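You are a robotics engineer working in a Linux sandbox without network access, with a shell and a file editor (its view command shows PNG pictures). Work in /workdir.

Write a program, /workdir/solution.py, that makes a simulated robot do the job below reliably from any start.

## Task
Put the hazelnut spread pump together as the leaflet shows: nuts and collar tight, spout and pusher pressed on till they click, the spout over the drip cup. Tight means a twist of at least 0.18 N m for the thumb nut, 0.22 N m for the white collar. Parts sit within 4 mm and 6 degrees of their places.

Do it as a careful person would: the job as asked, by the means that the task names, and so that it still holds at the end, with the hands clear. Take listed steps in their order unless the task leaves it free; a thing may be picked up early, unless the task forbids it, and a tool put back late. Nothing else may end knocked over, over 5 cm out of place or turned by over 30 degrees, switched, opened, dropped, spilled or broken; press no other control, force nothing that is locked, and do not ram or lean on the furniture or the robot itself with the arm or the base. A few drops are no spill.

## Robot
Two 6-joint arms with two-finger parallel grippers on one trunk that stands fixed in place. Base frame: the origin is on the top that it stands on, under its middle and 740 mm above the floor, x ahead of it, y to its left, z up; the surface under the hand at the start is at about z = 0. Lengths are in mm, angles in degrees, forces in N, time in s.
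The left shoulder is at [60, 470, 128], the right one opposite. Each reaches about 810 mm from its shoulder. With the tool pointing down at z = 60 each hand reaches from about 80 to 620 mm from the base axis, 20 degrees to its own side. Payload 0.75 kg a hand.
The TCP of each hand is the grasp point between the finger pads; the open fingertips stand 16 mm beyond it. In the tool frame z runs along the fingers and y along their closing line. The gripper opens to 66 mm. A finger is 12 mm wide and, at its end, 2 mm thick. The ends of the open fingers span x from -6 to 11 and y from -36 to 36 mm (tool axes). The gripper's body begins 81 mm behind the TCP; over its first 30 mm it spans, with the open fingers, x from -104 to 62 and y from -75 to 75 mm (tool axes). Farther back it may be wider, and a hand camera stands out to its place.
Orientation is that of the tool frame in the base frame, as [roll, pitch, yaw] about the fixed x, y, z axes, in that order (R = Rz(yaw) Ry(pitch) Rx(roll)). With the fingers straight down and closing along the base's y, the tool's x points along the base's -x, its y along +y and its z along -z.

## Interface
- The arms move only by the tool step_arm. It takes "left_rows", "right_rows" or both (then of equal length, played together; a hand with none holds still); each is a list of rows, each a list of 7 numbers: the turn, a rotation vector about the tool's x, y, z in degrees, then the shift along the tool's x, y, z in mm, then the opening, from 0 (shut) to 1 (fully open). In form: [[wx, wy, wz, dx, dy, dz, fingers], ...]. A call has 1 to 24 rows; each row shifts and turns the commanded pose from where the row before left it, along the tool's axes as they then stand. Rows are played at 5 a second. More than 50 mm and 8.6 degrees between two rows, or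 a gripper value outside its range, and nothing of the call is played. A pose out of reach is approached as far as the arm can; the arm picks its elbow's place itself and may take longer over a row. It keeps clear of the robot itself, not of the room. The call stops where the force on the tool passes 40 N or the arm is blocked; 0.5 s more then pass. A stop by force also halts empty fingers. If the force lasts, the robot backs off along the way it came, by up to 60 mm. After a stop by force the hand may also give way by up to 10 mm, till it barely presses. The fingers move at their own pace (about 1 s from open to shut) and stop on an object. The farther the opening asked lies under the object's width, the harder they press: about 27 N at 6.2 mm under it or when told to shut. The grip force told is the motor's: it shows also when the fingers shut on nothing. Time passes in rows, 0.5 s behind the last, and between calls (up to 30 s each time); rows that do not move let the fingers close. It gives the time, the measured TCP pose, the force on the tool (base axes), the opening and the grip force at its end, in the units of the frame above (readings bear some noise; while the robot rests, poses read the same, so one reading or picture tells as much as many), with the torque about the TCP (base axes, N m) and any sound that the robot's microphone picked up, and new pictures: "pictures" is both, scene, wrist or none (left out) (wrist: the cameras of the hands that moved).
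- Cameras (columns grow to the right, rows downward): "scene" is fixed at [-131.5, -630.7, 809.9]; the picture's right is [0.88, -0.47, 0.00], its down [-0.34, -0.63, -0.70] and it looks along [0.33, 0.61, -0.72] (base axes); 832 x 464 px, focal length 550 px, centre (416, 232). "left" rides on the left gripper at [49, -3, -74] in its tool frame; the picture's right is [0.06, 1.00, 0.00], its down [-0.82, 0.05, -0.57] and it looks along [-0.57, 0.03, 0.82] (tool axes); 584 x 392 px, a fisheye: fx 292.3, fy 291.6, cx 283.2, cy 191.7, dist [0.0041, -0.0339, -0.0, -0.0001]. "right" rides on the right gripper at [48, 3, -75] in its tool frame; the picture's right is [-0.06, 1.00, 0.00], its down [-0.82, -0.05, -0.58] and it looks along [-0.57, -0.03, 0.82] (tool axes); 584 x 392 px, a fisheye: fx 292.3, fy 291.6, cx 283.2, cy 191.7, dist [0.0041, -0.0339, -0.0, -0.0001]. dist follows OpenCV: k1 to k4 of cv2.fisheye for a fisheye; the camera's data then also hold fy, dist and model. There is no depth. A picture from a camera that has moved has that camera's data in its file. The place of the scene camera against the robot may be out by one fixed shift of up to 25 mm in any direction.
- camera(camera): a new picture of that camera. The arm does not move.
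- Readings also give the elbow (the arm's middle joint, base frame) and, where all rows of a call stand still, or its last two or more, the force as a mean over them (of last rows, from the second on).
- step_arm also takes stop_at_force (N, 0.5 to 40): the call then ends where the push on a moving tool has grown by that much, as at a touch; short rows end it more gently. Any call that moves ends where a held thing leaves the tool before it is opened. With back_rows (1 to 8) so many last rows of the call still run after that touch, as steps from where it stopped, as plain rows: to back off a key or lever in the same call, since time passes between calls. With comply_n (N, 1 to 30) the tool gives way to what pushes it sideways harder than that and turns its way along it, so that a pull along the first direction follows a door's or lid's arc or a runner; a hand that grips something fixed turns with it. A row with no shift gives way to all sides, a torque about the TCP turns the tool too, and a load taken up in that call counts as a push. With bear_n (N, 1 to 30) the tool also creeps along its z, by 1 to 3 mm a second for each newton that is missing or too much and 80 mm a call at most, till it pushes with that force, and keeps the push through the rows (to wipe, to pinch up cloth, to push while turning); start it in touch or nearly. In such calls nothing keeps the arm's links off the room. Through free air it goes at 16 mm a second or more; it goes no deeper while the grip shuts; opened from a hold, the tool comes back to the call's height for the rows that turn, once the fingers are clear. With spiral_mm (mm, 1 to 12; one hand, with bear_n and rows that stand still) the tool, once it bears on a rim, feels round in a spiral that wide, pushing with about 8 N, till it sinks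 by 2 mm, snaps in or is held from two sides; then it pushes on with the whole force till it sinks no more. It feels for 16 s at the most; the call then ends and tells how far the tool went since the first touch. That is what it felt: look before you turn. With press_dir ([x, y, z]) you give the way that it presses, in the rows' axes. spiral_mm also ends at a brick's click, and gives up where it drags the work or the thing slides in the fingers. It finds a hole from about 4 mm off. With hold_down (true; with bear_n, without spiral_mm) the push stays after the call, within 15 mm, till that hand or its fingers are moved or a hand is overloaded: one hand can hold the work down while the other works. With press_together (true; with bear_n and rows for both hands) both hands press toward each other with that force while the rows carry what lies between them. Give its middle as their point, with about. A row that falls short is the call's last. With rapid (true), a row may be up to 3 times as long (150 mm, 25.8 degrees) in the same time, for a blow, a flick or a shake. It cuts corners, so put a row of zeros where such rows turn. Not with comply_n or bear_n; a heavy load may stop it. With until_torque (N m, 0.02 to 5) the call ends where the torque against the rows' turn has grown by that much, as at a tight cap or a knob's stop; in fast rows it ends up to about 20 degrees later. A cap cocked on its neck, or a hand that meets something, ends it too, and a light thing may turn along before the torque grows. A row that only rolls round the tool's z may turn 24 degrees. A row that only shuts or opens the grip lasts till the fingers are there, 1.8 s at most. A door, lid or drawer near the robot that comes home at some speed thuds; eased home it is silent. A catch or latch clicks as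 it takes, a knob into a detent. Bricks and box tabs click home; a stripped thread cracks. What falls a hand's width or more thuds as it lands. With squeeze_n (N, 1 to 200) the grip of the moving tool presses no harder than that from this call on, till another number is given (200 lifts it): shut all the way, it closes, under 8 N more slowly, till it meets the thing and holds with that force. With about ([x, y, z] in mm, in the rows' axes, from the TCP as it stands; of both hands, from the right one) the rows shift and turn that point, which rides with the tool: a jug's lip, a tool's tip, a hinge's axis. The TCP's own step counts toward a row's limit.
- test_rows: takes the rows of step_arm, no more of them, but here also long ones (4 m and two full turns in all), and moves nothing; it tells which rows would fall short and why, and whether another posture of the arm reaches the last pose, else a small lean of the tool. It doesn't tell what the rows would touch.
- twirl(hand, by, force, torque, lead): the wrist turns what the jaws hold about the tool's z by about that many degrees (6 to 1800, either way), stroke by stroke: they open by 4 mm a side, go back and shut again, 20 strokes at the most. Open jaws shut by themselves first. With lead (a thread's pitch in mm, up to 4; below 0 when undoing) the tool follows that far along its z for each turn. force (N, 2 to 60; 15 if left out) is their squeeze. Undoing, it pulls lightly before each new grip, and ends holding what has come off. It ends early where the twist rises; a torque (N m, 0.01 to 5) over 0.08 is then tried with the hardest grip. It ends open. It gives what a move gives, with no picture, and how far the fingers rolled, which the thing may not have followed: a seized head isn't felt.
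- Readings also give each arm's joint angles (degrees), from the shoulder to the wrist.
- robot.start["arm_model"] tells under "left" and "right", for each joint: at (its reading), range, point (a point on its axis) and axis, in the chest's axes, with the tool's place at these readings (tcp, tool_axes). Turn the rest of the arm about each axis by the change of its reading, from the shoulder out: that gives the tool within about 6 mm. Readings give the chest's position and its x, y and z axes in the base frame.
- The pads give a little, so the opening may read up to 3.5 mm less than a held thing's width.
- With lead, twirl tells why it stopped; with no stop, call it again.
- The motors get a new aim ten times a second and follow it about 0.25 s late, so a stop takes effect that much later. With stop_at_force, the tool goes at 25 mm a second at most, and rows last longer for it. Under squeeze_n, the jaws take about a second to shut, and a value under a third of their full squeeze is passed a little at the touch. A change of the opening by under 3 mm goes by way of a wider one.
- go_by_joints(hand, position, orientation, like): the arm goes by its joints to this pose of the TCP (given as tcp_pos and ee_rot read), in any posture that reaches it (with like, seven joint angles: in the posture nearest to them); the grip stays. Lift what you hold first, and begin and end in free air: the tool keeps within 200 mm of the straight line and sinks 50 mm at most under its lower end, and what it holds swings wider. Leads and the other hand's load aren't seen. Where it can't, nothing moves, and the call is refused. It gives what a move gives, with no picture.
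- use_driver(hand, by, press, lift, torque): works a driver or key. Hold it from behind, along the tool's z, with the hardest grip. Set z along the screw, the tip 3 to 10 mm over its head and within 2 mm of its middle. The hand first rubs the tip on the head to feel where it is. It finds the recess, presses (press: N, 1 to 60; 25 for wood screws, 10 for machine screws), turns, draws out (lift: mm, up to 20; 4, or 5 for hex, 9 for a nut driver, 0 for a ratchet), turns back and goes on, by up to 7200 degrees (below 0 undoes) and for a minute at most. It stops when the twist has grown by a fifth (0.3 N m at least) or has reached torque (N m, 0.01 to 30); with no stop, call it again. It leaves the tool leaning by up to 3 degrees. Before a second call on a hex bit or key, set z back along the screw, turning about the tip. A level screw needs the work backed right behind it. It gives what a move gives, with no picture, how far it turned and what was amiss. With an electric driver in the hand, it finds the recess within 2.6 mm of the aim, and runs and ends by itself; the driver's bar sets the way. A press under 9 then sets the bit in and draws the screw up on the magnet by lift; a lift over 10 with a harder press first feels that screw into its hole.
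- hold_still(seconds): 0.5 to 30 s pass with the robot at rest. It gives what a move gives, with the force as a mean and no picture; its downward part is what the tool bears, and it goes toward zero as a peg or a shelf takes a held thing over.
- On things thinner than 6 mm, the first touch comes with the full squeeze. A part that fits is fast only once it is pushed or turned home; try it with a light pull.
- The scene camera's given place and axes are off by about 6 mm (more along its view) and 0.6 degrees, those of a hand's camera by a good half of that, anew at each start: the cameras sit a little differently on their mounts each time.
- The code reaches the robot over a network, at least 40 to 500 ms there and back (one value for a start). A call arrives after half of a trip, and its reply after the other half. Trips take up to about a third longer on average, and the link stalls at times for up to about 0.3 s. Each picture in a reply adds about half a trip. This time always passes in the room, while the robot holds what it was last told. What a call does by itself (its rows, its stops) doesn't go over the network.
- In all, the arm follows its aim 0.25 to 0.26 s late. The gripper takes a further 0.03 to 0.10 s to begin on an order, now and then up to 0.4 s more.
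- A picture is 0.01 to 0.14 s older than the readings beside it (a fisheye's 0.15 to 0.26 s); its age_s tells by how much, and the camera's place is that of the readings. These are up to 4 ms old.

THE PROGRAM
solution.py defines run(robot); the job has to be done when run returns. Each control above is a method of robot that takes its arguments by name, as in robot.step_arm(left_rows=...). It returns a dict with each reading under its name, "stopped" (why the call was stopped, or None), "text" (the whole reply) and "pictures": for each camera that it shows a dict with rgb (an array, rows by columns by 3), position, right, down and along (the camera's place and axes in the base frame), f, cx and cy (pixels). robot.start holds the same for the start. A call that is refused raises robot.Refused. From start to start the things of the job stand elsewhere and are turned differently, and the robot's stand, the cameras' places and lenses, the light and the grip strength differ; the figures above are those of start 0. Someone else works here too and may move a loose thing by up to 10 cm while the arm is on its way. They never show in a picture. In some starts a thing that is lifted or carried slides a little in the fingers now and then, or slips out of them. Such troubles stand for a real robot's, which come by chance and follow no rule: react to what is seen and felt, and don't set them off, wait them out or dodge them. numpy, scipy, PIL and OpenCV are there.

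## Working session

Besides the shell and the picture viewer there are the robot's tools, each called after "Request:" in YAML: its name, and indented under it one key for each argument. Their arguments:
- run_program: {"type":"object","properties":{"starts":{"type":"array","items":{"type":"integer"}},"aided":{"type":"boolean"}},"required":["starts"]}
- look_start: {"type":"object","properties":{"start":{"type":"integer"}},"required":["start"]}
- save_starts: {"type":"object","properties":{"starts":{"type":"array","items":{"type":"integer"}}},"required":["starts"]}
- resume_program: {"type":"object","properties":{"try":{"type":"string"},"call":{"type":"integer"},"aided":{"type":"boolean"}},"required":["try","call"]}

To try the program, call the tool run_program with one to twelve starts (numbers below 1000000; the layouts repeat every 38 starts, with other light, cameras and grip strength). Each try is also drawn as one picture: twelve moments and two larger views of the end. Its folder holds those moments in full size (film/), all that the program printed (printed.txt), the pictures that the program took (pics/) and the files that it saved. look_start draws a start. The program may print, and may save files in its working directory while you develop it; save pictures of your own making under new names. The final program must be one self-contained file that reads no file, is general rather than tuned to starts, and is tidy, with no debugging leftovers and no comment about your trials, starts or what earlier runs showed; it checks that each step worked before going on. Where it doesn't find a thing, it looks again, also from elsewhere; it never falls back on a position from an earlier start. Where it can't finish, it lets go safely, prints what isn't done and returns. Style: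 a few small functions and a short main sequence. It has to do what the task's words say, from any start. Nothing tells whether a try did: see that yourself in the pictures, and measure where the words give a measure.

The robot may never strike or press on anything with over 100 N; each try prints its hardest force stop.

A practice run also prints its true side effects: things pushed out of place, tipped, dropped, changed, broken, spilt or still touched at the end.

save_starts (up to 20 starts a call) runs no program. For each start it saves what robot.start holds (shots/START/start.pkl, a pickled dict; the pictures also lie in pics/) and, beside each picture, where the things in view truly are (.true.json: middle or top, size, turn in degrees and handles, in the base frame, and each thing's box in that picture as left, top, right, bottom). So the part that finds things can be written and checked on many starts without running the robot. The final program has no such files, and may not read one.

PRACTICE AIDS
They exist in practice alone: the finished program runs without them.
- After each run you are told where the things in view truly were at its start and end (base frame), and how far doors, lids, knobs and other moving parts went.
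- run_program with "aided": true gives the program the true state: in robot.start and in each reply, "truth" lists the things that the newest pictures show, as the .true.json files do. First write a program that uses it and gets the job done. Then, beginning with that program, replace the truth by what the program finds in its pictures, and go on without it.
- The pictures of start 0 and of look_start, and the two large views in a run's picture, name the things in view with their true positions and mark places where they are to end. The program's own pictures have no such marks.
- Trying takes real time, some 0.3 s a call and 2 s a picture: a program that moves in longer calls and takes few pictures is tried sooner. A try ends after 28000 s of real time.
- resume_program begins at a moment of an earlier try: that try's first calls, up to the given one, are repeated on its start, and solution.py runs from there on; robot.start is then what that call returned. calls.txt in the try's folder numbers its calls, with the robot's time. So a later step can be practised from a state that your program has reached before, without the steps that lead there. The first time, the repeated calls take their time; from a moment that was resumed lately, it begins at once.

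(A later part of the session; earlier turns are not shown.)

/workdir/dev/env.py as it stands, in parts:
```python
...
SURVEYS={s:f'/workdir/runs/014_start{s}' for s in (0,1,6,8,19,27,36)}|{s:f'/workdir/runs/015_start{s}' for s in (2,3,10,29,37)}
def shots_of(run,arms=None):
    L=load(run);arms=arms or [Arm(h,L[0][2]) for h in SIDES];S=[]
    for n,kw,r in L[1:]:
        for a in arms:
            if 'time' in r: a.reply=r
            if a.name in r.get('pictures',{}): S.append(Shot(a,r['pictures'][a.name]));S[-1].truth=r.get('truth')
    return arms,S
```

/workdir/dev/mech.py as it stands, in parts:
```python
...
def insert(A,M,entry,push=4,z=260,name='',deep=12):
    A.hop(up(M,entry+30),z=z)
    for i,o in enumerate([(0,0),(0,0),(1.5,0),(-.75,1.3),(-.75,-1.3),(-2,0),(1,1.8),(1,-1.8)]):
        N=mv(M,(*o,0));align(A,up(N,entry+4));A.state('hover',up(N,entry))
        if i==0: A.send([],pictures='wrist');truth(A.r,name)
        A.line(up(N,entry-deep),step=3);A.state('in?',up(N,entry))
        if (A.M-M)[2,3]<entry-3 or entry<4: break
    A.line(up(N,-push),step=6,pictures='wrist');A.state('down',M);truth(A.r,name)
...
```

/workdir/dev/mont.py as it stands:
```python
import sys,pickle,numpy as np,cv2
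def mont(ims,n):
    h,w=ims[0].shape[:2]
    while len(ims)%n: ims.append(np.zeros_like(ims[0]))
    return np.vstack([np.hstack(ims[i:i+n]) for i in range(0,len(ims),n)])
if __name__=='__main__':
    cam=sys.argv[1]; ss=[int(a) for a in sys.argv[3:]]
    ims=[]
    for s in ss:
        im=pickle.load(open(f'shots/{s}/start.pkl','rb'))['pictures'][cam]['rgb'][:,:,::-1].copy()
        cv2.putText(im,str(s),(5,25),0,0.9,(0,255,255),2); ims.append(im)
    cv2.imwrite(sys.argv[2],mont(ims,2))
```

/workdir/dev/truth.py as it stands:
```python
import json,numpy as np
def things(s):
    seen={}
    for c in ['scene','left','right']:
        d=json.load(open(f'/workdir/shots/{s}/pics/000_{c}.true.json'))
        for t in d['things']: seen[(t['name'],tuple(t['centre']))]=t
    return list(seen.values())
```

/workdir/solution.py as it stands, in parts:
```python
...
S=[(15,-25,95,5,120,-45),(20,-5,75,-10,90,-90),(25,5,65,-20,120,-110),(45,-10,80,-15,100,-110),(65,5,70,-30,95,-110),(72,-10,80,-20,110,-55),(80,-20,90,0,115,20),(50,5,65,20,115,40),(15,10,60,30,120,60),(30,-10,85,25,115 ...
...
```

```bash
cd /workdir; cat src/c_camera.py; cat dev/env.py; cat dev/t_cal.py
```

```text
# ---------------------------------------------------------------- pictures

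FINGER_OUTLINE = np.array([(-28, 7, -56), (-2.4, -0.1, 15.7), (7.5, -0.1, 15.7), (7.5, 1.3, 15.7),
                           (19.5, 22, -38), (25.5, 25, -44), (25.5, 120, -44)])
FINGER_EDGES = np.array([[(7.5, -0.1, 15.7), (-2.4, -0.1, 15.7)], [(-2.4, -0.1, 15.7), (-17.6, 4.15, -26.7)],
                         [(7.5, 1.28, 15.7), (12.9, 13.6, -11.7)]])


def lookup(image, pixels):
    flat = pixels.reshape(-1, 2).astype(np.float32)
    padded = np.resize(flat, (len(flat) // 1000 + 1, 1000, 2))
    values = cv2.remap(image, padded, None, cv2.INTER_LINEAR)
    return values.reshape(-1, *image.shape[2:])[:len(flat)].reshape(pixels.shape[:-1] + image.shape[2:])


def slopes(rgb, blur):
    lab = cv2.GaussianBlur(cv2.cvtColor(rgb.astype(np.float32) / 255, cv2.COLOR_RGB2Lab), (0, 0), blur)
    dx, dy = (cv2.Sobel(lab, cv2.CV_32F, i, 1 - i) / 8 for i in (1, 0))
    return np.dstack([(dx * dx).sum(2), (dy * dy).sum(2), 2 * (dx * dy).sum(2)])


def contrast(slope, pixels, normals):
    """How much more the colour changes across an edge than along it."""
    xx, yy, xy = np.moveaxis(lookup(slope, pixels), -1, 0)
    nx, ny = normals[..., 0], normals[..., 1]
    across = np.maximum(xx * nx * nx + yy * ny * ny + xy * nx * ny, 0)
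    return np.maximum(np.sqrt(across) - np.sqrt(np.maximum(xx + yy - across, 0)), 0)


def nearest_edges(slope, pixels, normals, spread):
    """The way from each pixel to the likeliest edge along its normal, and that edge's weight."""
    way = np.arange(-3 * spread, 3 * spread + 0.01, 0.5 if spread > 1 else 0.25)
    sharp = contrast(slope, pixels[:, None] + way[:, None] * normals[:, None], normals[:, None])
    merit = sharp / (sharp + 6) * np.exp(-(way / spread) ** 2 / 4)
    merit[:, 1:-1] *= (sharp[:, 1:-1] >= sharp[:, :-2]) & (sharp[:, 1:-1] >= sharp[:, 2:])
    merit[:, [0, -1]] = 0
    best = merit.argmax(1)
    near = sharp**4 * (abs(way - way[best, None]) < 1.3) + 1e-12
    peak = sharp[np.arange(len(best)), best] * (best > 0)
    return (near * way).sum(1) / near.sum(1), (peak / (peak + 2)) ** 2


class Shot:
    """A hand camera's picture with the arm's state when it was taken."""

    def __init__(self, arm, picture):
        self.arm, self.joints, self.gap, self.rgb = arm, arm.joints(), arm.gap(), picture["rgb"]
        self.focal, self.centre = np.array([picture["f"], picture["fy"]]), np.array([picture["cx"], picture["cy"]])
        self.lens = [*picture["dist"][::-1], 1]
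        self.fine, self.coarse = slopes(self.rgb, 0.6), slopes(self.rgb, 1.5)
        self.mask_fingers()

    def camera(self):
        return self.arm.tool(self.joints) @ self.arm.mount()

    def pixels(self, points):
        """Where points, given in the camera's frame, show."""
        off = np.hypot(points[..., 0], points[..., 1]) + 1e-9
        angle = np.minimum(np.arctan2(off, points[..., 2]), 1.5)
        return points[..., :2] * (angle * np.polyval(self.lens, angle**2) / off)[..., None] * self.focal + self.centre

    def rays(self, pixels):
        flat = (pixels - self.centre) / self.focal
        angle = seen = norm(flat, axis=-1, keepdims=True)
        for _ in range(6):
            angle = seen / np.polyval(self.lens, angle**2)
        return np.concatenate([unit(flat) * np.sin(angle), np.cos(angle)], -1)

    def edge_pixels(self, points, tangents):
        """Pixels of edge points, the edges' normals there and the length that each point stands for."""
        pixels = self.pixels(points)
        along = (self.pixels(points + 0.01 * tangents) - pixels) * 100
        return pixels, unit(along)[..., ::-1] * (-1, 1), norm(along, axis=-1)

    def mask_fingers(self):
        rows, columns = np.indices(self.rgb.shape[:2])
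        hidden = (np.hypot(columns - self.centre[0], rows - self.centre[1]) > 1.04 * self.focal[0]).astype(np.uint8)
        for side in (1, -1):
            corners = (FINGER_OUTLINE + (0, self.gap / 2, 0)) * (1, side, 1)
            outline = self.pixels(carry(inv(self.arm.mount()), np.vstack(np.linspace(corners[:-1], corners[1:], 12, axis=1))))
            cv2.fillPoly(hidden, [np.vstack([outline, (outline[-1, 0], 900), (outline[0, 0], 900)]).round().astype(np.int32)], 1)
        hidden[[0, -1]] = hidden[:, [0, -1]] = 1
        self.clear = (cv2.dilate(hidden, np.ones((5, 5))) == 0).astype(np.float32)


def sight_camera(arm, shots):
    """Finds the camera's place on the gripper from the edges of the fingers."""
    shot, ends = shots[0], FINGER_EDGES + (0, np.median([s.gap for s in shots]) / 2, 0)
    ends = np.vstack([ends, ends * (1, -1, 1)])
    counts = (8, 30, 30) * 2
    points = np.vstack([a + np.outer(np.linspace(0.1, 0.9, n), b - a) for (a, b), n in zip(ends, counts)])
    tangents = np.repeat(ends[:, 1] - ends[:, 0], counts, 0)
    usual = np.median([s.rgb for s in shots], 0)
    fine, coarse = slopes(usual, 0.6), slopes(usual, 2)
    view = inv(arm.sighted)
    normals = shot.edge_pixels(carry(view, points), tangents @ view[:3, :3].T)[1]
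    tries = np.array(grid([0], [0], [0], *[np.arange(-15, 15.1, 1.25)] * 3)).T
    merit = contrast(coarse, shot.pixels(carry(view @ as_pose(tries), points)), normals)
    steps = tries[np.sqrt(merit).sum(1).argmax()]
    for spread in (3, 2, 1, 1):
        def place(x):
            return shot.pixels(carry(view @ as_pose(x), points))
        way, weight = nearest_edges(fine, place(steps), normals, spread)
        edges = place(steps) + way[:, None] * normals
        steps = least_squares(lambda x: np.r_[((place(x) - edges) * normals).sum(1) * weight, 2 * x[:3]],
                              steps, loss="cauchy", f_scale=0.4 * spread).x
    arm.sighted = inv(as_pose(steps)) @ arm.sighted
    for shot in shots:
        shot.mask_fingers()


ERROR_SPREAD = np.array([1, 0.5, 0.5, 2.5, 2.5, 2.5, 5, 5, 1, 0.3, 0.3, 0.3])


def shared_features(shots):
    """Pairs of pictures and the rays, in their cameras' frames, to spots that both show."""
    sift, found, pairs = cv2.SIFT_create(contrastThreshold=0.02), [], []
    for shot in shots:
        mask = cv2.erode(shot.clear.astype(np.uint8), np.ones((11, 11)))
        spots, looks = sift.detectAndCompute(cv2.cvtColor(shot.rgb, cv2.COLOR_RGB2GRAY), mask)
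        found.append((shot.rays(np.array([s.pt for s in spots]).reshape(-1, 2) - 0.25), looks))
    for (i, (rays_i, looks_i)), (j, (rays_j, looks_j)) in itertools.combinations(enumerate(found), 2):
        if min(len(rays_i), len(rays_j)) > 1:
            pairs += [(i, j, rays_i[a.queryIdx], rays_j[a.trainIdx])
                      for a, b in cv2.BFMatcher().knnMatch(looks_i, looks_j, 2) if a.distance < 0.7 * b.distance]
    return [np.array(column) for column in zip(*pairs)]


def calibrate(arms, shots):
    """Finds the errors of the arms' readings: with them, the rays to each shared spot meet."""
    first, second, rays_a, rays_b = shared_features(shots)

    def misses(errors):
        for arm, own in zip(arms, errors.reshape(2, -1)):
            arm.errors = own
        cameras = np.array([shot.camera() for shot in shots])
        a, b = (np.einsum("nij,nj->ni", cameras[k, :3, :3], rays) for k, rays in ((first, rays_a), (second, rays_b)))
        base = cameras[second, :3, 3] - cameras[first, :3, 3]
        a_side, b_side = np.cross(a, base), np.cross(b, base)
        return 290 * (a_side * b).sum(1) / np.sqrt((a_side**2 + b_side**2).sum(1) + 1)

    errors, prior = np.zeros(24), np.diag(np.tile(ERROR_SPREAD, 2) ** -2.0) * 10
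    for spread in np.repeat([16, 8, 4, 2, 1.2], 3):
        miss = misses(errors)
        slope = np.array([misses(errors + e) - miss for e in np.eye(24) * 0.01]) * 100
        weighted = slope / (1 + (miss / spread) ** 2) ** 2 / spread**2
        errors = errors - np.linalg.solve(weighted @ slope.T + prior, weighted @ miss + prior @ errors)
    return np.mean(abs(misses(errors)) < 1.5)
import sys,glob,pickle,time,os
sys.path.insert(0,'/workdir/dev')
for f in sorted(glob.glob('/workdir/src/*.py')): exec(compile(open(f).read(),f,'exec'))
from lab import load
from mont import mont
from truth import things as truths
np.set_printoptions(precision=2,suppress=True,linewidth=200)
SURVEYS={s:f'/workdir/runs/014_start{s}' for s in (0,1,6,8,19,27,36)}|{s:f'/workdir/runs/015_start{s}' for s in (2,3,10,29,37)}
def shots_of(run,arms=None):
    L=load(run);arms=arms or [Arm(h,L[0][2]) for h in SIDES];S=[]
    for n,kw,r in L[1:]:
        for a in arms:
            if 'time' in r: a.reply=r
            if a.name in r.get('pictures',{}): S.append(Shot(a,r['pictures'][a.name]));S[-1].truth=r.get('truth')
    return arms,S
from env import *
for s,run in SURVEYS.items():
    t=time.time();arms,S=shots_of(run);t1=time.time();d=[]
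    for a in arms:
        m=a.sighted.copy();sight_camera(a,[x for x in S if x.arm is a]);d.append(as_steps(inv(m)@a.sighted))
    t2=time.time();n=len(shared_features(S)[0]);t3=time.time();ok=calibrate(arms,S)
    print(s,n,round(ok,2),np.round([t1-t,t2-t1,time.time()-t3],1))
    for a,e in zip(arms,d): print('   ',a.errors,e)
    pickle.dump([(a.errors,a.sighted) for a in arms],open(run+'/cal.pkl','wb'))
```

```bash
cd /workdir; cat dev/vis0.py; cat dev/dim.json; cat dev/mech.py; cat dev/lab.py; cat solution.py
```

```text
import sys; sys.path.insert(0,'/workdir/dev')
from lab import *
from scipy.optimize import least_squares
from scipy.ndimage import map_coordinates
np.set_printoptions(precision=1,suppress=True,linewidth=200)
def app(M,X): return X@M[:3,:3].T+M[:3,3]
def proj(p,x):
    r=np.hypot(x[...,0],x[...,1])+1e-9;t=np.arctan2(r,x[...,2]);k=p['dist'];t=np.minimum(t,1.5)
    td=t*(1+k[0]*t**2+k[1]*t**4+k[2]*t**6+k[3]*t**8)
    return np.stack([p['f']*td*x[...,0]/r+p['cx']-.5*OFF,p['fy']*td*x[...,1]/r+p['cy']-.5*OFF],-1)
OFF=0
def ray(p,u):
    u=np.asarray(u,float);x=(u[...,0]-p['cx']+.5*OFF)/p['f'];y=(u[...,1]-p['cy']+.5*OFF)/p['fy'];td=np.hypot(x,y)+1e-9;t=td.copy();k=p['dist']
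    for _ in range(8): t=td/(1+k[0]*t**2+k[1]*t**4+k[2]*t**6+k[3]*t**8)
    return np.stack([np.sin(t)*x/td,np.sin(t)*y/td,np.cos(t)],-1)
class Solid:
    def __init__(s,size,z0,z1,bore=0,at=(0,0,0),R=np.eye(3)):
        s.size,s.z0,s.z1,s.bore,s.at=size,z0,z1,bore,T(R,at)
    def edges(s,eye):
        P=[];D=[]
        def line(a,b,n=None):
            a,b=np.array(a,float),np.array(b,float);n=n or 24
            P.append(a+np.outer((np.arange(n)+.5)/n,b-a));D.append(np.tile((b-a)/n,(n,1)))
        def circle(r,z,n=36):
            a=np.arange(n)*2*np.pi/n
            P.append(np.c_[r*np.cos(a),r*np.sin(a),0*a+z]);D.append(np.c_[-np.sin(a),np.cos(a),0*a]*r*2*np.pi/n)
        if s.z0==s.z1 and np.isscalar(s.size):
            e=eye-(0,0,s.z0);d=np.linalg.norm(e);r=s.size;circle(r*np.sqrt(1-r*r/d/d),0)
            R=Rot.align_vectors([e],[[0,0,1]])[0].as_matrix()
            return P[0]@R.T+e*r*r/d/d+(0,0,s.z0),D[0]@R.T
        if np.isscalar(s.size):
            r=s.size;a=np.arctan2(eye[1],eye[0]);b=np.arccos(min(1,r/np.hypot(*eye[:2])))
            for z in (s.z0,s.z1): circle(r,z)
            for t in (a-b,a+b): line((r*np.cos(t),r*np.sin(t),s.z0),(r*np.cos(t),r*np.sin(t),s.z1),12)
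        else:
            x,y=s.size;c=[(x,y),(-x,y),(-x,-y),(x,-y)]
            for i in range(4):
                for z in (s.z0,s.z1): line((*c[i],z),(*c[i-1],z))
                line((*c[i],s.z0),(*c[i],s.z1),12)
        if s.bore:
            if np.isscalar(s.bore): circle(s.bore,s.z1,48)
            else:
                x,y=s.bore;c=[(x,y),(-x,y),(-x,-y),(x,-y)]
                for i in range(4): line((*c[i],s.z1),(*c[i-1],s.z1))
        return np.vstack(P),np.vstack(D)
    def hides(s,eye,X):
        d=X-eye;d=np.where(abs(d)<1e-9,1e-9,d);n=np.linalg.norm(d,axis=1)
        def slab(i,a,b):
            t=((a-eye[i])/d[:,i],(b-eye[i])/d[:,i]);return np.minimum(*t),np.maximum(*t)
        def span(size,e):
            if np.isscalar(size):
                a=(d[:,:2]**2).sum(1);b=d[:,:2]@eye[:2];q=b*b-a*(eye[:2]@eye[:2]-(size+e)**2);q=np.sqrt(np.maximum(q,0))
                return (-b-q)/a,(-b+q)/a
            (a,b),(c,f)=slab(0,-size[0]-e,size[0]+e),slab(1,-size[1]-e,size[1]+e)
            return np.maximum(a,c),np.minimum(b,f)
        a,b=span(s.size,-.1);c,f=slab(2,s.z0+.1,s.z1-.1) if s.z1>s.z0 else slab(2,s.z0-.6*s.size,s.z0+.6*s.size)
        if s.z0==s.z1: a,b=span(s.size*.75,0)
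        a,b=np.maximum(np.maximum(a,c),0),np.minimum(np.minimum(b,f),1-.3/n)
        hit=b>a+1e-6
        if s.bore:
            c,f=span(s.bore,.1);hit&=~((c<=a)&(f>=b))
        return hit
DIM=dict(hx=88,hy=66,hz=80,well=50,sx=68,sr=9,sz=100,pr=4,pz=127,tx=42,ty0=66,ty1=140,tz=8,tix=36,tiy=29,tiyc=104,
 lr=48,lri=46,lz=93,cx=88,cy=52,cz=6,br=21,bri=17,bz=24,chx=68,chr=5,
 tr=16,fr=21,fz=110,bore=13.5,bzz=122,hr=12.5,hz1=14,rr=5,rz=92,ringr=12,ringi=6.5,ringz=16,nr=13.7,ni=3.3,nz=16,colr=28,coli=7,colz=28,
 pur=20,puz0=4,puz1=17,spr=12,spz=70,cupx=35,cupy=27.5,cupz=18,hubr=13.5,hubz=26,pegr=5,pegz=37,tubr=6,tubz=17,tubl=104,spc=48,ballr=8,ballz=35,bkz=28)
def shapes(d):
    g=type('G',(),d);S=Solid
    return {'pump housing':[S((g.hx,g.hy),0,g.hz,g.well),*[S(r,a,b,0,(s*g.sx,0,0)) for s in (1,-1) for r,a,b in ((g.sr,g.hz,g.sz),(g.pr,g.sz,g.pz))],S((g.tx,(g.ty1-g.ty0)/2),0,g.tz,0,(0,-(g.ty1+g.ty0)/2,0)),S((g.tix,g.tiy),g.tz-.21,g.tz,0,(0,-g.tiyc,0))],
    'yellow liner':[S(g.lr,0,g.lz,g.lri)],
    'pump cover':[S((g.cx,g.cy),0,g.cz),S(g.br,g.cz,g.bz,g.bri),*[S(g.chr,g.cz-.21,g.cz,0,(s*g.chx,0,0)) for s in (1,-1)]],
    'white barrel':[S(g.tr,0,g.fz),S(g.fr,g.fz,g.bzz,g.bore)],
    'blue piston':[S(g.hr,0,g.hz1),S(g.rr,g.hz1,g.rz)],
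    'red portion ring':[S(g.ringr,0,g.ringz,g.ringi)],'thumb nut':[S(g.nr,0,g.nz,g.ni)],'white collar':[S(g.colr,0,g.colz,g.coli)],
    'brown pusher':[S(g.pur,g.puz0,g.puz1)],'return spring':[S(g.spr,0,g.spz)],'drip cup':[S((g.cupx,g.cupy),0,g.cupz)],
    'steel spout':[S(g.hubr,0,g.hubz),S(g.pegr,g.hubz,g.pegz),S(g.tubr,g.hubr,g.tubl,0,(0,0,g.tubz),rx(90))],
    'valve ball':[S(g.ballr,g.ballz,g.ballz)],'draining block':[S((120,30),0,g.bkz)]}
def frame(t,d=DIM):
    M=T(rz(t['yaw']),(*t['centre'][:2],0))
    if t['name']=='pump housing': M=M@T(p=(0,(d['ty1']-d['hy'])/2,0))
    if t['name']=='steel spout': M=M@T(p=(0,d['spc'],0))
    return M
def samples(scene,C):
    """scene: list of (solids,M). world points, tangents, owner"""
    P=[];D=[];O=[]
    for k,(S,M) in enumerate(scene):
        for s in S:
            A=M@s.at;p,d=s.edges(app(inv(A),C[:3,3]));P.append(app(A,p));D.append(d@A[:3,:3].T);O.append(np.full(len(p),k))
    return np.vstack(P),np.vstack(D),np.concatenate(O)
def visible(scene,C,P):
    v=np.ones(len(P),bool)
    for S,M in scene:
        for s in S:
            A=inv(M@s.at);v&=~s.hides(app(A,C[:3,3]),app(A,P))
    return v
def fingermask(ps):
    g=np.array([p['rgb'].astype(np.float32) for p in ps]);m=np.median(g,0)
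    k=((m.max(2)<85)&(m[...,2]-m[...,0]<14)).astype(np.uint8)
    k=cv2.morphologyEx(k,cv2.MORPH_CLOSE,np.ones((9,9)))
    return cv2.dilate(k,np.ones((7,7)))==0
def prep(p):
    im=cv2.GaussianBlur(cv2.cvtColor(p['rgb'].astype(np.float32)/255,cv2.COLOR_RGB2Lab),(0,0),.6)
    return cv2.Sobel(im,cv2.CV_32F,1,0)/8,cv2.Sobel(im,cv2.CV_32F,0,1)/8
def strength(G,u,n):
    mx,my=u[...,0].astype(np.float32),u[...,1].astype(np.float32)
    gx,gy=[cv2.remap(g,mx,my,cv2.INTER_LINEAR) for g in G]
    a=np.linalg.norm(gx*n[...,0,None]+gy*n[...,1,None],axis=-1);b=np.linalg.norm(gx*n[...,1,None]-gy*n[...,0,None],axis=-1)
    return np.maximum(a-b,0)
def view(p,scene,C,mask):
    P,D,O=samples(scene,C);Ci=inv(C);x=app(Ci,P);u=proj(p,x);t=proj(p,app(Ci,P+D*.01))-u;L=np.linalg.norm(t,axis=1)+1e-9
    n=np.c_[-t[:,1],t[:,0]]/L[:,None]
    k=(u[:,0]>3)&(u[:,0]<580)&(u[:,1]>3)&(u[:,1]<388)&(x[:,2]>20)
    k[k]=mask[u[k,1].astype(int),u[k,0].astype(int)];k[k]=visible(scene,C,P[k])
    return np.flatnonzero(k),P[k],u[k],n[k],np.minimum(L[k]*100/3,1.5),O[k]
def match(G,u,n,sig):
    t=np.arange(-3*sig,3*sig+.01,.5 if sig>1 else .25)
    g=strength(G,u[:,None]+t[None,:,None]*n[:,None],n[:,None])
    sc=g/(g+6)*np.exp(-t*t/(2*sig*sig*2))
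    sc[:,1:-1]*=(g[:,1:-1]>=g[:,:-2])&(g[:,1:-1]>=g[:,2:]);sc[:,[0,-1]]=0
    j=np.clip(sc.argmax(1),1,len(t)-2);i=np.arange(len(u))
    w=g**4*(abs(t[None]-t[j][:,None])<1.3)+1e-12
    return (w*t).sum(1)/w.sum(1),(g[i,j]/(g[i,j]+2))**2*(sc[i,j]>0)
def fitcam(p,G,scene,C,mask,sigs=(6,4,3,2,1.5,1,1),C0=None):
    C0=C if C0 is None else C0
    for sig in sigs:
        _,P,u,n,w,O=view(p,scene,C,mask)
        if len(P)<10: break
        d,q=match(G,u,n,sig);w=w*q;x0=app(inv(C),P)
        J=np.stack([((proj(p,app(inv(T(rv(e[:3]),e[3:])),x0))-u)*n).sum(1)/.01 for e in np.eye(6)*.01],1)
        x=np.zeros(6);E=inv(C)@C0;e0=np.r_[rotvec(E[:3,:3]),E[:3,3]];W0=np.diag([.5]*3+[.02]*3)
        for _ in range(6):
            r=d-J@x;ww=w/(1+(r/(.4*sig))**2)**2
            H=(J.T*ww)@J;x=np.linalg.solve(H+W0,(J.T*ww)@d+W0@e0)
        C=C@T(rv(x[:3]),x[3:])
    return C,(ww.sum() if len(P)>=10 else 0),np.sqrt(np.diag(inv(H+W0))) if len(P)>=10 else np.ones(6)*99
def score(p,G,scene,C,mask):
    _,P,u,n,w,O=view(p,scene,C,mask)
    if len(P)<10: return 0
    g=strength(G,u[:,None],n[:,None])[:,0];return (w*g/(g+2)).sum()/(w.sum()+30)
def coarse(p,G,scene,C,mask,span=10):
    _,P,u,n,w,O=view(p,scene,C,mask|True);x0=app(inv(C),P)
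    Gs=[cv2.GaussianBlur(g,(0,0),1.5) for g in G];out=[]
    for a in np.arange(-span,span+.1,.6):
        for c in (-4,-2,0,2,4):
            Rs=[rv([a,b,c]) for b in np.arange(-span,span+.1,.6)]
            U=proj(p,np.array([x0@R for R in Rs]));g=strength(Gs,U,n[None]);ui=np.clip(U,0,(583,391)).astype(int)
            s=(w*g/(g+2)*mask[ui[...,1],ui[...,0]]).sum(1);j=s.argmax();out.append((s[j],Rs[j]))
    out.sort(key=lambda o:-o[0])
    c=[fitcam(p,G,scene,C@T(R),mask,C0=C) for s,R in out[:8]]
    return max(c,key=lambda c:c[1])
def draw(p,scene,C,mask,z=2):
    im=cv2.resize(p['rgb'][...,::-1],None,fx=z,fy=z,interpolation=cv2.INTER_CUBIC)
    _,P,u,n,w,O=view(p,scene,C,mask)
    for a in np.round((u+.5)*z-.5).astype(int): cv2.circle(im,tuple(map(int,a)),1 if z>2 else 0,(0,255,0),-1)
    return im[::-1,::-1].copy()
{"hx": 88, "hy": 65.69033272610584, "hz": 81.79259517719714, "well": 50.45796297695987, "sx": 72.15349675709122, "sr": 7.930214365937186, "sz": 104.31078983073942, "pr": 2.6094532305480453, "pz": 126.34738858095105, "tx": 42.03762474916347, "ty0": 60, "ty1": 140.37020977039012, "tz": 8.270071685000726, "tix": 36.52511439655757, "tiy": 29.17577205014853, "tiyc": 103.62735766607925, "lr": 48.75054207295735, "lri": 46.90550592736978, "lz": 92.62883679035929, "cx": 88, "cy": 52, "cz": 5.224327565513052, "br": 20.543254917003225, "bri": 16.828972573911646, "bz": 22.82355965640468, "chx": 71.7623373590452, "chr": 3.605876356089069, "tr": 16.072872994491085, "fr": 20.800869250249015, "fz": 107.21438242321088, "bore": 13.731914457722482, "bzz": 121.13684780596009, "hr": 12.13610198184253, "hz1": 16.695285262827053, "rr": 5.756313818880663, "rz": 90.81413826539493, "ringr": 11.864597407353616, "ringi": 6.284288698165145, "ringz": 15.176942151368138, "nr": 13.664293608806613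, "ni": 3.2907423992863927, "nz": 14.735523483021078, "colr": 26.91922614386402, "coli": 6.482033874954082, "colz": 27.1200793056778, "pur": 19.801330685322938, "puz0": 4, "puz1": 17, "spr": 12, "spz": 70, "cupx": 35, "cupy": 27.5, "cupz": 18, "hubr": 13.3709155294168, "hubz": 24.958330613312693, "pegr": 4.798566692837579, "pegz": 36.651748952394485, "tubr": 3.7818049729316243, "tubz": 14.673026865126822, "tubl": 108, "spc": 48, "ballr": 7.427071212081844, "ballz": 35, "bkz": 27.231835759481704}"""Mechanics probes on start 0 with a known calibration."""
from lab import *
np.set_printoptions(precision=1,suppress=True,linewidth=200)
CAL={'left':([-0.66,0.1,0.03,2.02,-2.19,2.25],[-6.67,1.63,0.05]),'right':([-0.72,-0.18,0.09,2.15,1.6,1.44],[5.5,-2.32,-1.04])}
def up(M,z): return T(p=(0,0,z))@M
def mv(M,d): return T(p=d)@M
class Hand:
    def __init__(s,robot,h):
        s.robot=robot;s.h=h;s.r=robot.start;s.aim=pose(s.r,h);s.g=s.r[h+'_finger_gap']/66 if s.r[h+'_gripper_force']<2 else 0;s.g=min(1,max(0,s.g));s.bias=np.zeros(6)
        s.off,s.base=map(np.array,CAL[h]);s.goal=s.M
    def fk(s,q): return T(p=s.base)@fk(s.h,q+s.off)
    def ik(s,M):
        q=ik(s.h,T(p=-s.base)@M);assert ok(q),(M,q);return q-s.off
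    @property
    def q(s): return ik(s.h,pose(s.r,s.h))
    @property
    def M(s): return s.fk(s.q)
    def azim(s,p): return np.degrees(np.arctan2(p[1]-470*SIDE[s.h],p[0]-60))
    def state(s,tag='',ref=None):
        r=s.r;h=s.h;ref=s.goal if ref is None else ref
        print(f"[{r['time']:.1f}] {tag}: at",s.M[:3,3],'err',s.M[:3,3]-ref[:3,3],rotvec(s.M[:3,:3]@ref[:3,:3].T),'F',np.array(r.get(h+'_mean force',r[h+'_ft_force'])),'T',r[h+'_ft_torque'],'gap',r[h+'_finger_gap'],r[h+'_gripper_force'],r['stopped'],
          *[l for l in r['text'].split('\n') if not l.startswith(('left','right','chest','time','truth','stop'))])
    def rows(s,qs):
        rows=[]
        for q in qs:
            M=fk(s.h,q+s.bias);D=inv(s.aim)@M;v=rotvec(D[:3,:3]);n=int(max(1,np.ceil(np.linalg.norm(v)/8.5),np.ceil(np.linalg.norm(D[:3,3])/49)));A=s.aim
            for i in range(1,n+1):
                N=A@T(rv(v*i/n),D[:3,3]*i/n);E=inv(s.aim)@N;rows.append([*map(float,rotvec(E[:3,:3])),*map(float,E[:3,3]),float(s.g)]);s.aim=N
        return rows
    def send(s,rows,still=2,pictures=None,**kw):
        rows=rows+[[0,0,0,0,0,0,float(s.g)]]*still
        while rows:
            k=dict(kw)
            if len(rows)<=24 and pictures: k['pictures']=pictures
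            s.r=s.robot.step_arm(**{s.h+'_rows':rows[:24]},**k);rows=rows[24:]
            if s.r['stopped']: s.sync();break
        return s.r
    def sync(s): s.aim=fk(s.h,s.q+s.bias);s.goal=s.M
    def line(s,M,step=30,**kw):
        A=s.goal;v=rotvec(A[:3,:3].T@M[:3,:3]);d=M[:3,3]-A[:3,3]
        n=int(max(1,np.ceil(np.linalg.norm(d)/step),np.ceil(np.linalg.norm(v)/7)));s.goal=M
        return s.send(s.rows([s.ik(T(A[:3,:3]@rv(v*i/n),A[:3,3]+d*i/n)) for i in range(1,n+1)]),**kw)
    def jgo(s,M,**kw):
        q0,q1=s.ik(s.goal),s.ik(M);n=1
        while True:
            Ms=[s.fk(q0+(q1-q0)*i/n) for i in range(n+1)]
            if all(np.linalg.norm(a[:3,3]-b[:3,3])<42 and np.linalg.norm(rotvec(a[:3,:3].T@b[:3,:3]))<8 for a,b in zip(Ms,Ms[1:])):break
            n+=1
        s.goal=M;return s.send(s.rows([q0+(q1-q0)*i/n for i in range(1,n+1)]),**kw)
    def high(s,A,z):
        B=A.copy();B[2,3]=max(z,A[2,3])
        while not ok(ik(s.h,mv(B,-s.base))) or np.linalg.norm(B[:3,3]-L3*B[:3,2]-(60,470*SIDE[s.h],128))>590: B[:2,3]+=.01*((60,470*SIDE[s.h])-B[:2,3])
        return B
    def hop(s,M,z=230,**kw):
        s.line(s.high(s.goal,z),still=0);s.jgo(s.high(M,z),still=0);return s.line(M,**kw)
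    def grip(s,g,**kw): s.g=g;return s.send([],still=1,**kw)
    def settle(s,M,n=4,tol=.5,show=False,D=(1.2,2.2,1.8,2,1.5,1.5),**kw):
        q=s.ik(M);d=np.where(s.ik(up(M,-2))-q<-1e-3,-1,1)*np.array(D);s.goal=M
        for i in range(n):
            s.send(s.rows([q-d,q-d,q-d*.6,q-d*.3,q]),**kw);e=s.q-q
            if show: print('   ',np.round(e,2).tolist(),s.M[:3,3]-M[:3,3])
            if np.linalg.norm((s.M[:3,3]-M[:3,3])*(1,1,.3))<tol and abs(e).max()<.6: break
            if i<n-1: s.bias-=e
    def creep(s,M,n=4,tol=.5,show=False,gain=.8):
        q=s.ik(M);s.goal=M
        for i in range(n):
            s.bias-=gain*(s.q-q);s.send(s.rows([q]))
            if show: print('   ',np.round(s.q-q,2).tolist(),s.M[:3,3]-M[:3,3])
            if np.linalg.norm((s.M[:3,3]-M[:3,3])*(1,1,.3))<tol: break
def truth(r,*names):
    for t in r.get('truth',[]):
        if not names or any(n in t['name'] for n in names): print('    truth',t['name'],t['centre'],t['yaw'],t['tilt'],{k:v for k,v in t.items() if k not in('size','name','centre','yaw','tilt','foot_top_z')} or '')
HOUS=T(rz(-84),(352,30,0))@T(p=(0,37,0))
TH={}
for f in pickle.load(open('/workdir/runs/005_start0/fit2.pkl','rb')):
    for t,M in zip(f['things'],f['frames']): TH.setdefault(t['name'].split()[-1],{})[tuple(t['centre'])]=M
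TH={k:list(v.values()) for k,v in TH.items()}
HOUS=TH['housing'][0]
def now(r,name,k=0):
    t=[t for t in r['truth'] if name in t['name']][k];M=T(rz(t['yaw']),(*t['centre'][:2],0))
    if name=='spout': M=M@T(p=(0,48,0))
    for A in TH[name]:
        if np.linalg.norm(A[:2,3]-M[:2,3])<3: return A
    print('moved',name,M[:2,3]);return M
def pick(A,name,G,g0=1,k=0,z=230,**kw):
    A.g=g0
    A.hop(up(TH[name][k]@G,60),z=z,pictures='wrist');P=TH[name][k]
    if name!='nut' and any(name in t['name'] for t in A.r['truth']): P=now(A.r,name,k)
    A.line(up(P@G,25),step=10);A.creep(up(P@G,20),n=3,tol=1);A.line(up(P@G,5),step=5);A.creep(up(P@G,2),n=2,tol=1);A.creep(P@G,n=1);A.state('at '+name)
    A.grip(0,**kw);A.send([],pictures='wrist');A.state('gripped');G2=inv(P)@A.M;G2[:3,3]-=G2[:3,1]*(G2[:3,1]@(G2[:3,3]-G[:3,3]))
    A.line(up(A.goal,60),pictures='wrist');A.state('lifted');truth(A.r,name)
    return G2
def over(A,M,z=260):
    A.hop(up(M,25),z=z);A.line(up(M,12),step=3)
    for d in (9,6,4,2,1,0): A.creep(up(M,d),n=1,gain=.7)
    A.creep(M,n=3,tol=.7,gain=.6) if np.linalg.norm((A.M-M)[:2,3])>.7 else 0
    A.send([],pictures='wrist');A.state('hover')
def see(robot,h,*names): 
    r=robot.camera(camera=h);truth(r,*names)
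def view(A,p,az,tilt,dist):
    M=tool((0,0,0),az,tilt);C=M@T(np.array([[0,-.82,-.57],[1,0,0],[0,-.57,.82]]),(49,0,-74))
    M[:3,3]=np.array(p)-dist*C[:3,2]-C[:3,3];return M
def align(A,M,d0=12):
    A.line(up(M,d0+10),step=8);A.line(up(M,d0),step=3)
    for d in np.linspace(d0,0,5)[1:]: A.creep(up(M,d),n=1,gain=.7)
    for i in range(3):
        if np.linalg.norm((A.M-M)[:2,3])<.6: break
        A.creep(up(M,-.5*i),n=1,gain=.6)
def insert(A,M,entry,push=4,z=260,name='',deep=12):
    A.hop(up(M,entry+30),z=z)
    for i,o in enumerate([(0,0),(0,0),(1.5,0),(-.75,1.3),(-.75,-1.3),(-2,0),(1,1.8),(1,-1.8)]):
        N=mv(M,(*o,0));align(A,up(N,entry+4));A.state('hover',up(N,entry))
        if i==0: A.send([],pictures='wrist');truth(A.r,name)
        A.line(up(N,entry-deep),step=3);A.state('in?',up(N,entry))
        if (A.M-M)[2,3]<entry-3 or entry<4: break
    A.line(up(N,-push),step=6,pictures='wrist');A.state('down',M);truth(A.r,name)
def leave(A,g,name,z=70):
    A.grip(g);A.line(up(A.goal,z),step=15,pictures='wrist');truth(A.r,name)
"""Scratch helpers for probes (not part of the final program)."""
import numpy as np, pickle, cv2, time
from scipy.spatial.transform import Rotation as Rot
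SIDE={'left':1,'right':-1}
def rv(v): return cv2.Rodrigues(np.radians(np.asarray(v,float)))[0]
def rx(a): return rv([a,0,0])
def ry(a): return rv([0,a,0])
def rz(a): return rv([0,0,a])
def rotvec(R): return np.degrees(Rot.from_matrix(R).as_rotvec())
def T(R=np.eye(3),p=(0,0,0)):
    M=np.eye(4);M[:3,:3]=R;M[:3,3]=p;return M
inv=np.linalg.inv
L1,L2,L3,BEND=305.94,300.,199.7,11.31
LIM=np.array([[-175,175],[-104,70],[2,178],[-175,175],[-105,126],[-175,175]],float)
def chain(h,q):
    s=SIDE[h];out=[]
    M=T(rz(-s*q[0]),(60,470*s,128));out.append(M)
    M=M@T(ry(q[1]));out.append(M)
    M=M@T(ry(q[2]),(60,0,300));out.append(M)
    M=M@T(rz(-s*q[3]));out.append(M)
    M=M@T(ry(q[4]),(0,0,L2));out.append(M)
    M=M@T(rz(-s*q[5]));out.append(M)
    out.append(M@T(p=(0,0,L3)))
    return out
def fk(h,q): return chain(h,q)[-1]
def ik(h,M):
    s=SIDE[h];w=M[:3,3]-L3*M[:3,2]-(60,470*s,128)
    r=np.hypot(w[0],w[1]);d=np.linalg.norm(w)
    if d>L1+L2-.01 or d<20: return None
    az=np.degrees(np.arctan2(w[1],w[0]))
    a=np.degrees(np.arctan2(r,w[2])-np.arccos((L1**2+d*d-L2**2)/(2*L1*d)))
    e=180-np.degrees(np.arccos((L1**2+L2**2-d*d)/(2*L1*L2)))
    q1,q2=a-BEND,e+BEND
    W=(rz(az)@ry(q1+q2)).T@M[:3,:3]
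    return np.array([-s*az,q1,q2,-s*np.degrees(np.arctan2(W[1,2],W[0,2])),np.degrees(np.arccos(W[2,2])),-s*np.degrees(np.arctan2(W[2,1],-W[2,0]))])
def ok(q): return q is not None and np.all(q>LIM[:,0]+1) and np.all(q<LIM[:,1]-1)
def tool(p,az,tilt,roll=0):
    """fingers lean by tilt toward azimuth az; camera behind."""
    return T(rz(az)@ry(180-tilt)@rz(roll),p)
def pose(r,h): return T(Rot.from_euler('xyz',r[h+'_ee_rot'],degrees=True).as_matrix(),r[h+'_tcp_pos'])
def joints(r,h): return np.delete(np.array(r[h+'_joint angles']),2)
def campose(p): 
    R=np.array([p['right'],p['down'],p['along']]).T
    u,_,v=np.linalg.svd(R)
    return T(u@v,p['position'])
class Log:
    def __init__(s,robot): s.robot=robot;s.start=robot.start;s.Refused=robot.Refused;s.f=open('log.pkl','wb');pickle.dump(('start',{},robot.start),s.f)
    def __getattr__(s,n):
        def f(**kw):
            r=getattr(s.robot,n)(**kw);pickle.dump((n,kw,r),s.f);s.f.flush();return r
        return f
def load(run):
    out=[]
    with open(f'{run}/log.pkl','rb') as f:
        while True:
            try: out.append(pickle.load(f))
            except EOFError: return out
class Arm:
    def __init__(s,robot,h):
        s.robot=robot;s.h=h;s.r=robot.start;s.M=pose(s.r,h);s.g=1.;s.cam=inv(s.M)@campose(robot.start['pictures'][h]) if h in robot.start['pictures'] else None
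    def play(s,Ms,still=2,pictures=None,**kw):
        rows=[]
        for M in Ms:
            D=inv(s.M)@M;rows.append([*map(float,rotvec(D[:3,:3])),*map(float,D[:3,3]),s.g]);s.M=M
        rows+=[[0,0,0,0,0,0,s.g]]*still
        while rows:
            k=dict(kw)
            if len(rows)<=24 and pictures: k['pictures']=pictures
            s.r=s.robot.step_arm(**{s.h+'_rows':rows[:24]},**k);rows=rows[24:]
            if s.r['stopped']: print('STOP',s.r['stopped']);break
        return s.r
    def line(s,M,step=40,**kw):
        v=rotvec(s.M[:3,:3].T@M[:3,:3]);d=M[:3,3]-s.M[:3,3]
        n=int(max(1,np.ceil(np.linalg.norm(d)/step),np.ceil(np.linalg.norm(v)/8)))
        return s.play([T(s.M[:3,:3]@rv(v*i/n),s.M[:3,3]+d*i/n) for i in range(1,n+1)],**kw)
    def jgo(s,M,**kw):
        q0,q1=ik(s.h,s.M),ik(s.h,M)
        assert ok(q1),(q1,M)
        n=1
        while True:
            Ms=[fk(s.h,q0+(q1-q0)*i/n) for i in range(n+1)]
            if all(np.linalg.norm(a[:3,3]-b[:3,3])<45 and np.linalg.norm(rotvec(a[:3,:3].T@b[:3,:3]))<8.3 for a,b in zip(Ms,Ms[1:])):break
            n+=1
        return s.play(Ms[1:],**kw)
    def hop(s,M,z=230,**kw):
        def up(A):
            B=A.copy();B[2,3]=max(z,A[2,3])
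            while not ok(ik(s.h,B)) and np.hypot(*(B[:2,3]-(60,470*SIDE[s.h])))>300: B[:2,3]+=.02*((60,470*SIDE[s.h])-B[:2,3])
            return B
        s.line(up(s.M),still=0);s.jgo(up(M),still=0);return s.line(M,**kw)
    def azim(s,p): return np.degrees(np.arctan2(p[1]-470*SIDE[s.h],p[0]-60))
    def view(s,p,az,tilt,dist,roll=0):
        M=tool((0,0,0),az,tilt,roll);C=M@s.cam
        M[:3,3]=np.array(p)-dist*C[:3,2]-C[:3,3];return M
import sys; sys.path.insert(0,'/workdir/dev')
from lab import *
S=[(15,-25,95,5,120,-45),(20,-5,75,-10,90,-90),(25,5,65,-20,120,-110),(45,-10,80,-15,100,-110),(65,5,70,-30,95,-110),(72,-10,80,-20,110,-55),(80,-20,90,0,115,20),(50,5,65,20,115,40),(15,10,60,30,120,60),(30,-10,85,25,115,25),(40,-20,90,0,110,-45),(20,-10,80,5,120,-45),(15,-20,90,-5,115,-20)]
def run(robot):
    robot=Log(robot)
    A={h:Arm(robot,h) for h in SIDE}
    for h,a in A.items():
        q=ik(h,a.M);a.jgo(fk(h,(q[0],*S[0][1:])),still=0);a.jgo(fk(h,S[0]))
    for h,a in A.items():
        for q in S: a.jgo(fk(h,q),still=4,pictures='wrist')
```

```bash
cd /workdir; cat dev/truth.py dev/mont.py dev/sheet.py; python3 - <<'E'
import sys; sys.path.insert(0,'dev')
from truth import things
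for t in things(0): print(t)
E
ls shots/0 shots/0/pics; cat shots/0/pics/000_scene.true.json | head -c 1500
```

```text
import json,numpy as np
def things(s):
    seen={}
    for c in ['scene','left','right']:
        d=json.load(open(f'/workdir/shots/{s}/pics/000_{c}.true.json'))
        for t in d['things']: seen[(t['name'],tuple(t['centre']))]=t
    return list(seen.values())
import sys,pickle,numpy as np,cv2
def mont(ims,n):
    h,w=ims[0].shape[:2]
    while len(ims)%n: ims.append(np.zeros_like(ims[0]))
    return np.vstack([np.hstack(ims[i:i+n]) for i in range(0,len(ims),n)])
if __name__=='__main__':
    cam=sys.argv[1]; ss=[int(a) for a in sys.argv[3:]]
    ims=[]
    for s in ss:
        im=pickle.load(open(f'shots/{s}/start.pkl','rb'))['pictures'][cam]['rgb'][:,:,::-1].copy()
        cv2.putText(im,str(s),(5,25),0,0.9,(0,255,255),2); ims.append(im)
    cv2.imwrite(sys.argv[2],mont(ims,2))
import sys; sys.path.insert(0,'/workdir/dev')
from lab import *
from mont import mont
def pics(run):
    return [(i,c,p,r) for i,(n,kw,r) in enumerate(load(run)) for c,p in r.get('pictures',{}).items()]
if __name__=='__main__':
    P=[p for p in pics(sys.argv[1]) if p[1]!='scene'];ims=[]
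    ks=eval('list(np.r_['+sys.argv[2]+'])')
    for k in ks:
        if k>=len(P): break
        i,c,p,r=P[k];im=p['rgb'][::-1,::-1,::-1][40:,92:492].copy();cv2.putText(im,f'{k} {c[0]} t{r.get("time",0):.0f}',(5,20),0,0.6,(0,255,255),2);ims.append(im)
    cv2.imwrite('/tmp/a.png',mont(ims,4));print(len(P))
{'name': 'pump housing', 'centre': [352.0, 30.0, 64.0], 'size': [176.0, 206.0, 127.0], 'yaw': -84.0, 'tilt': 0, 'foot_top_z': [0.0, 127.0], 'box': [348, -18, 537, 209]}
{'name': 'yellow liner', 'centre': [389.0, 216.0, 47.0], 'size': [98.0, 96.0, 93.0], 'yaw': 101.0, 'tilt': 0, 'foot_top_z': [0.0, 93.0], 'box': [509, 82, 584, 181]}
{'name': 'pump cover', 'centre': [110.0, 141.0, 12.0], 'size': [176.0, 104.0, 24.0], 'yaw': 17.0, 'tilt': 0, 'foot_top_z': [0.0, 24.0], 'box': [432, -95, 560, 32]}
{'name': 'white barrel', 'centre': [154.0, 4.0, 61.0], 'size': [42.0, 42.0, 122.0], 'yaw': -124.0, 'tilt': 0, 'foot_top_z': [0.0, 122.0], 'box': [365, -114, 506, -20]}
{'name': 'valve ball', 'centre': [326.0, -314.0, 35.0], 'size': [16.0, 16.0, 16.0], 'yaw': -96.0, 'tilt': 0, 'foot_top_z': [27.0, 43.0], 'box': [117, 89, 133, 105]}
{'name': 'return spring', 'centre': [254.0, -417.0, 35.0], 'size': [24.0, 23.0, 70.0], 'yaw': 163.0, 'tilt': 0, 'foot_top_z': [0.0, 70.0], 'box': [25, 43, 76, 83]}
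{'name': 'blue piston', 'centre': [153.0, -173.0, 46.0], 'size': [25.0, 25.0, 92.0], 'yaw': 83.0, 'tilt': 0, 'foot_top_z': [0.0, 92.0], 'box': [200, -110, 256, -60]}
{'name': 'red portion ring', 'centre': [-21.0, -202.0, 8.0], 'size': [24.0, 23.0, 16.0], 'yaw': -115.0, 'tilt': 0, 'foot_top_z': [0.0, 16.0]}
{'name': 'drip cup', 'centre': [341.0, 355.0, 9.0], 'size': [70.0, 55.0, 18.0], 'yaw': 121.0, 'tilt': 0, 'foot_top_z': [0.0, 18.0], 'box': [553, 66, 590, 124]}
{'name': 'thumb nut', 'centre': [211.0, 311.0, 8.0], 'size': [28.0, 27.0, 16.0], 'yaw': -92.0, 'tilt': 0, 'foot_top_z': [0.0, 16.0], 'box': [551, 10, 568, 37]}
{'name': 'thumb nut', 'centre': [125.0, 263.0, 8.0], 'size': [28.0, 27.0, 16.0], 'yaw': -43.0, 'tilt': 0, 'foot_top_z': [0.0, 16.0]}
{'name': 'white collar', 'centre': [159.0, -344.0, 14.0], 'size': [56.0, 56.0, 28.0], 'yaw': 118.0, 'tilt': 0, 'foot_top_z': [0.0, 28.0], 'box': [56, -63, 135, 12]}
{'name': 'steel spout', 'centre': [531.0, -95.0, 18.0], 'size': [27.0, 123.0, 37.0], 'yaw': 166.0, 'tilt': 0, 'foot_top_z': [0.0, 37.0], 'box': [285, 203, 370, 232]}
{'name': 'brown pusher', 'centre': [165.0, -243.0, 11.0], 'size': [40.0, 40.0, 21.0], 'yaw': -156.0, 'tilt': 0, 'foot_top_z': [0.0, 21.0], 'box': [144, -73, 197, -30]}
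{'name': 'draining block', 'centre': [336.0, -221.0, 14.0], 'size': [240.0, 60.0, 28.0], 'yaw': -96.0, 'tilt': 0, 'foot_top_z': [0.0, 28.0], 'box': [98, 54, 326, 127]}
{'name': 'pump leaflet', 'centre': [589.0, 315.0, 133.0], 'size': [420.0, 193.0, 265.0], 'yaw': -90.0, 'tilt': 0, 'foot_top_z': [0.0, 265.0], 'box': [434, 162, 597, 348]}
shots/0:
pics
start.pkl

shots/0/pics:
000_left.json
000_left.png
000_left.true.json
000_right.json
000_right.png
000_right.true.json
000_scene.json
000_scene.png
000_scene.true.json
{"time_s": 0.0, "things": [{"name": "pump housing", "centre": [352.0, 30.0, 64.0], "size": [176.0, 206.0, 127.0], "yaw": -84.0, "tilt": 0, "foot_top_z": [0.0, 127.0], "box": [417, 151, 523, 255]}, {"name": "yellow liner", "centre": [389.0, 216.0, 47.0], "size": [98.0, 96.0, 93.0], "yaw": 101.0, "tilt": 0, "foot_top_z": [0.0, 93.0], "box": [419, 123, 463, 181]}, {"name": "pump cover", "centre": [110.0, 141.0, 12.0], "size": [176.0, 104.0, 24.0], "yaw": 17.0, "tilt": 0, "foot_top_z": [0.0, 24.0], "box": [297, 196, 383, 264]}, {"name": "white barrel", "centre": [154.0, 4.0, 61.0], "size": [42.0, 42.0, 122.0], "yaw": -124.0, "tilt": 0, "foot_top_z": [0.0, 122.0], "box": [376, 214, 399, 272]}, {"name": "valve ball", "centre": [326.0, -314.0, 35.0], "size": [16.0, 16.0, 16.0], "yaw": -96.0, "tilt": 0, "foot_top_z": [27.0, 43.0], "box": [565, 338, 575, 348]}, {"name": "return spring", "centre": [254.0, -417.0, 35.0], "size": [24.0, 23.0, 70.0], "yaw": 163.0, "tilt": 0, "foot_top_z": [0.0, 70.0], "box": [564, 396, 590, 432]}, {"name": "blue piston", "centre": [153.0, -173.0, 46.0], "size": [25.0, 25.0, 92.0], "yaw": 83.0, "tilt": 0, "foot_top_z": [0.0, 92.0], "box": [428, 299, 443, 339]}, {"name": "red portion ring", "centre": [-21.0, -202.0, 8.0], "size": [24.0, 23.0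, 16.0], "yaw": -115.0, "tilt": 0, "foot_top_z": [0.0, 16.0], "box": [342, 380, 358, 398]}, {"name": "drip cup", "centre": [341.0, 355.0, 9.0], "size": [70.0, 55.0, 18.0], "yaw": 121.0, "tilt": 0, "foot_top_z": [0.0, 18.
```

View /workdir/start0/pics/000_scene.png

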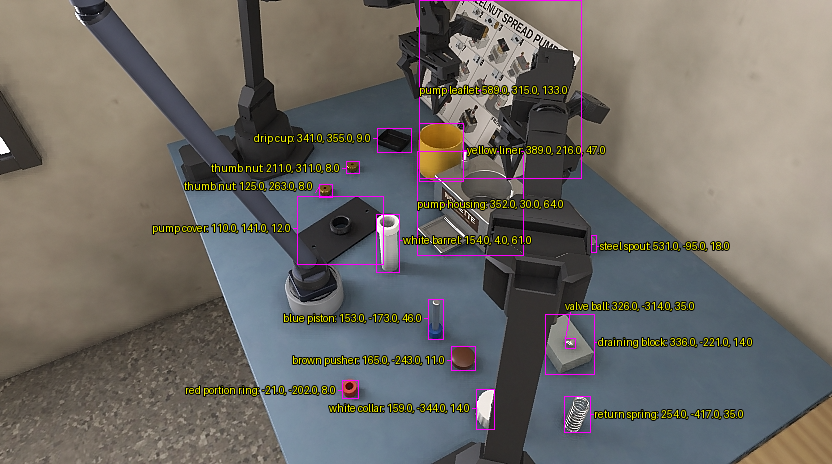

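```bash
cd /workdir; cat > dev/t_show.py <<'E'
from env import *
s=int(sys.argv[1]);arms,S=shots_of(SURVEYS[s])
ks=eval('list(np.r_['+sys.argv[2]+'])')
cv2.imwrite('/tmp/a.png',mont([S[k].rgb[::-1,::-1,::-1].copy() for k in ks],3))
E
cd dev; OMP_NUM_THREADS=1 python3 t_show.py 0 0,1,2,4,6,7,13,14,16,18,20,21
```

```text
(no output)
```

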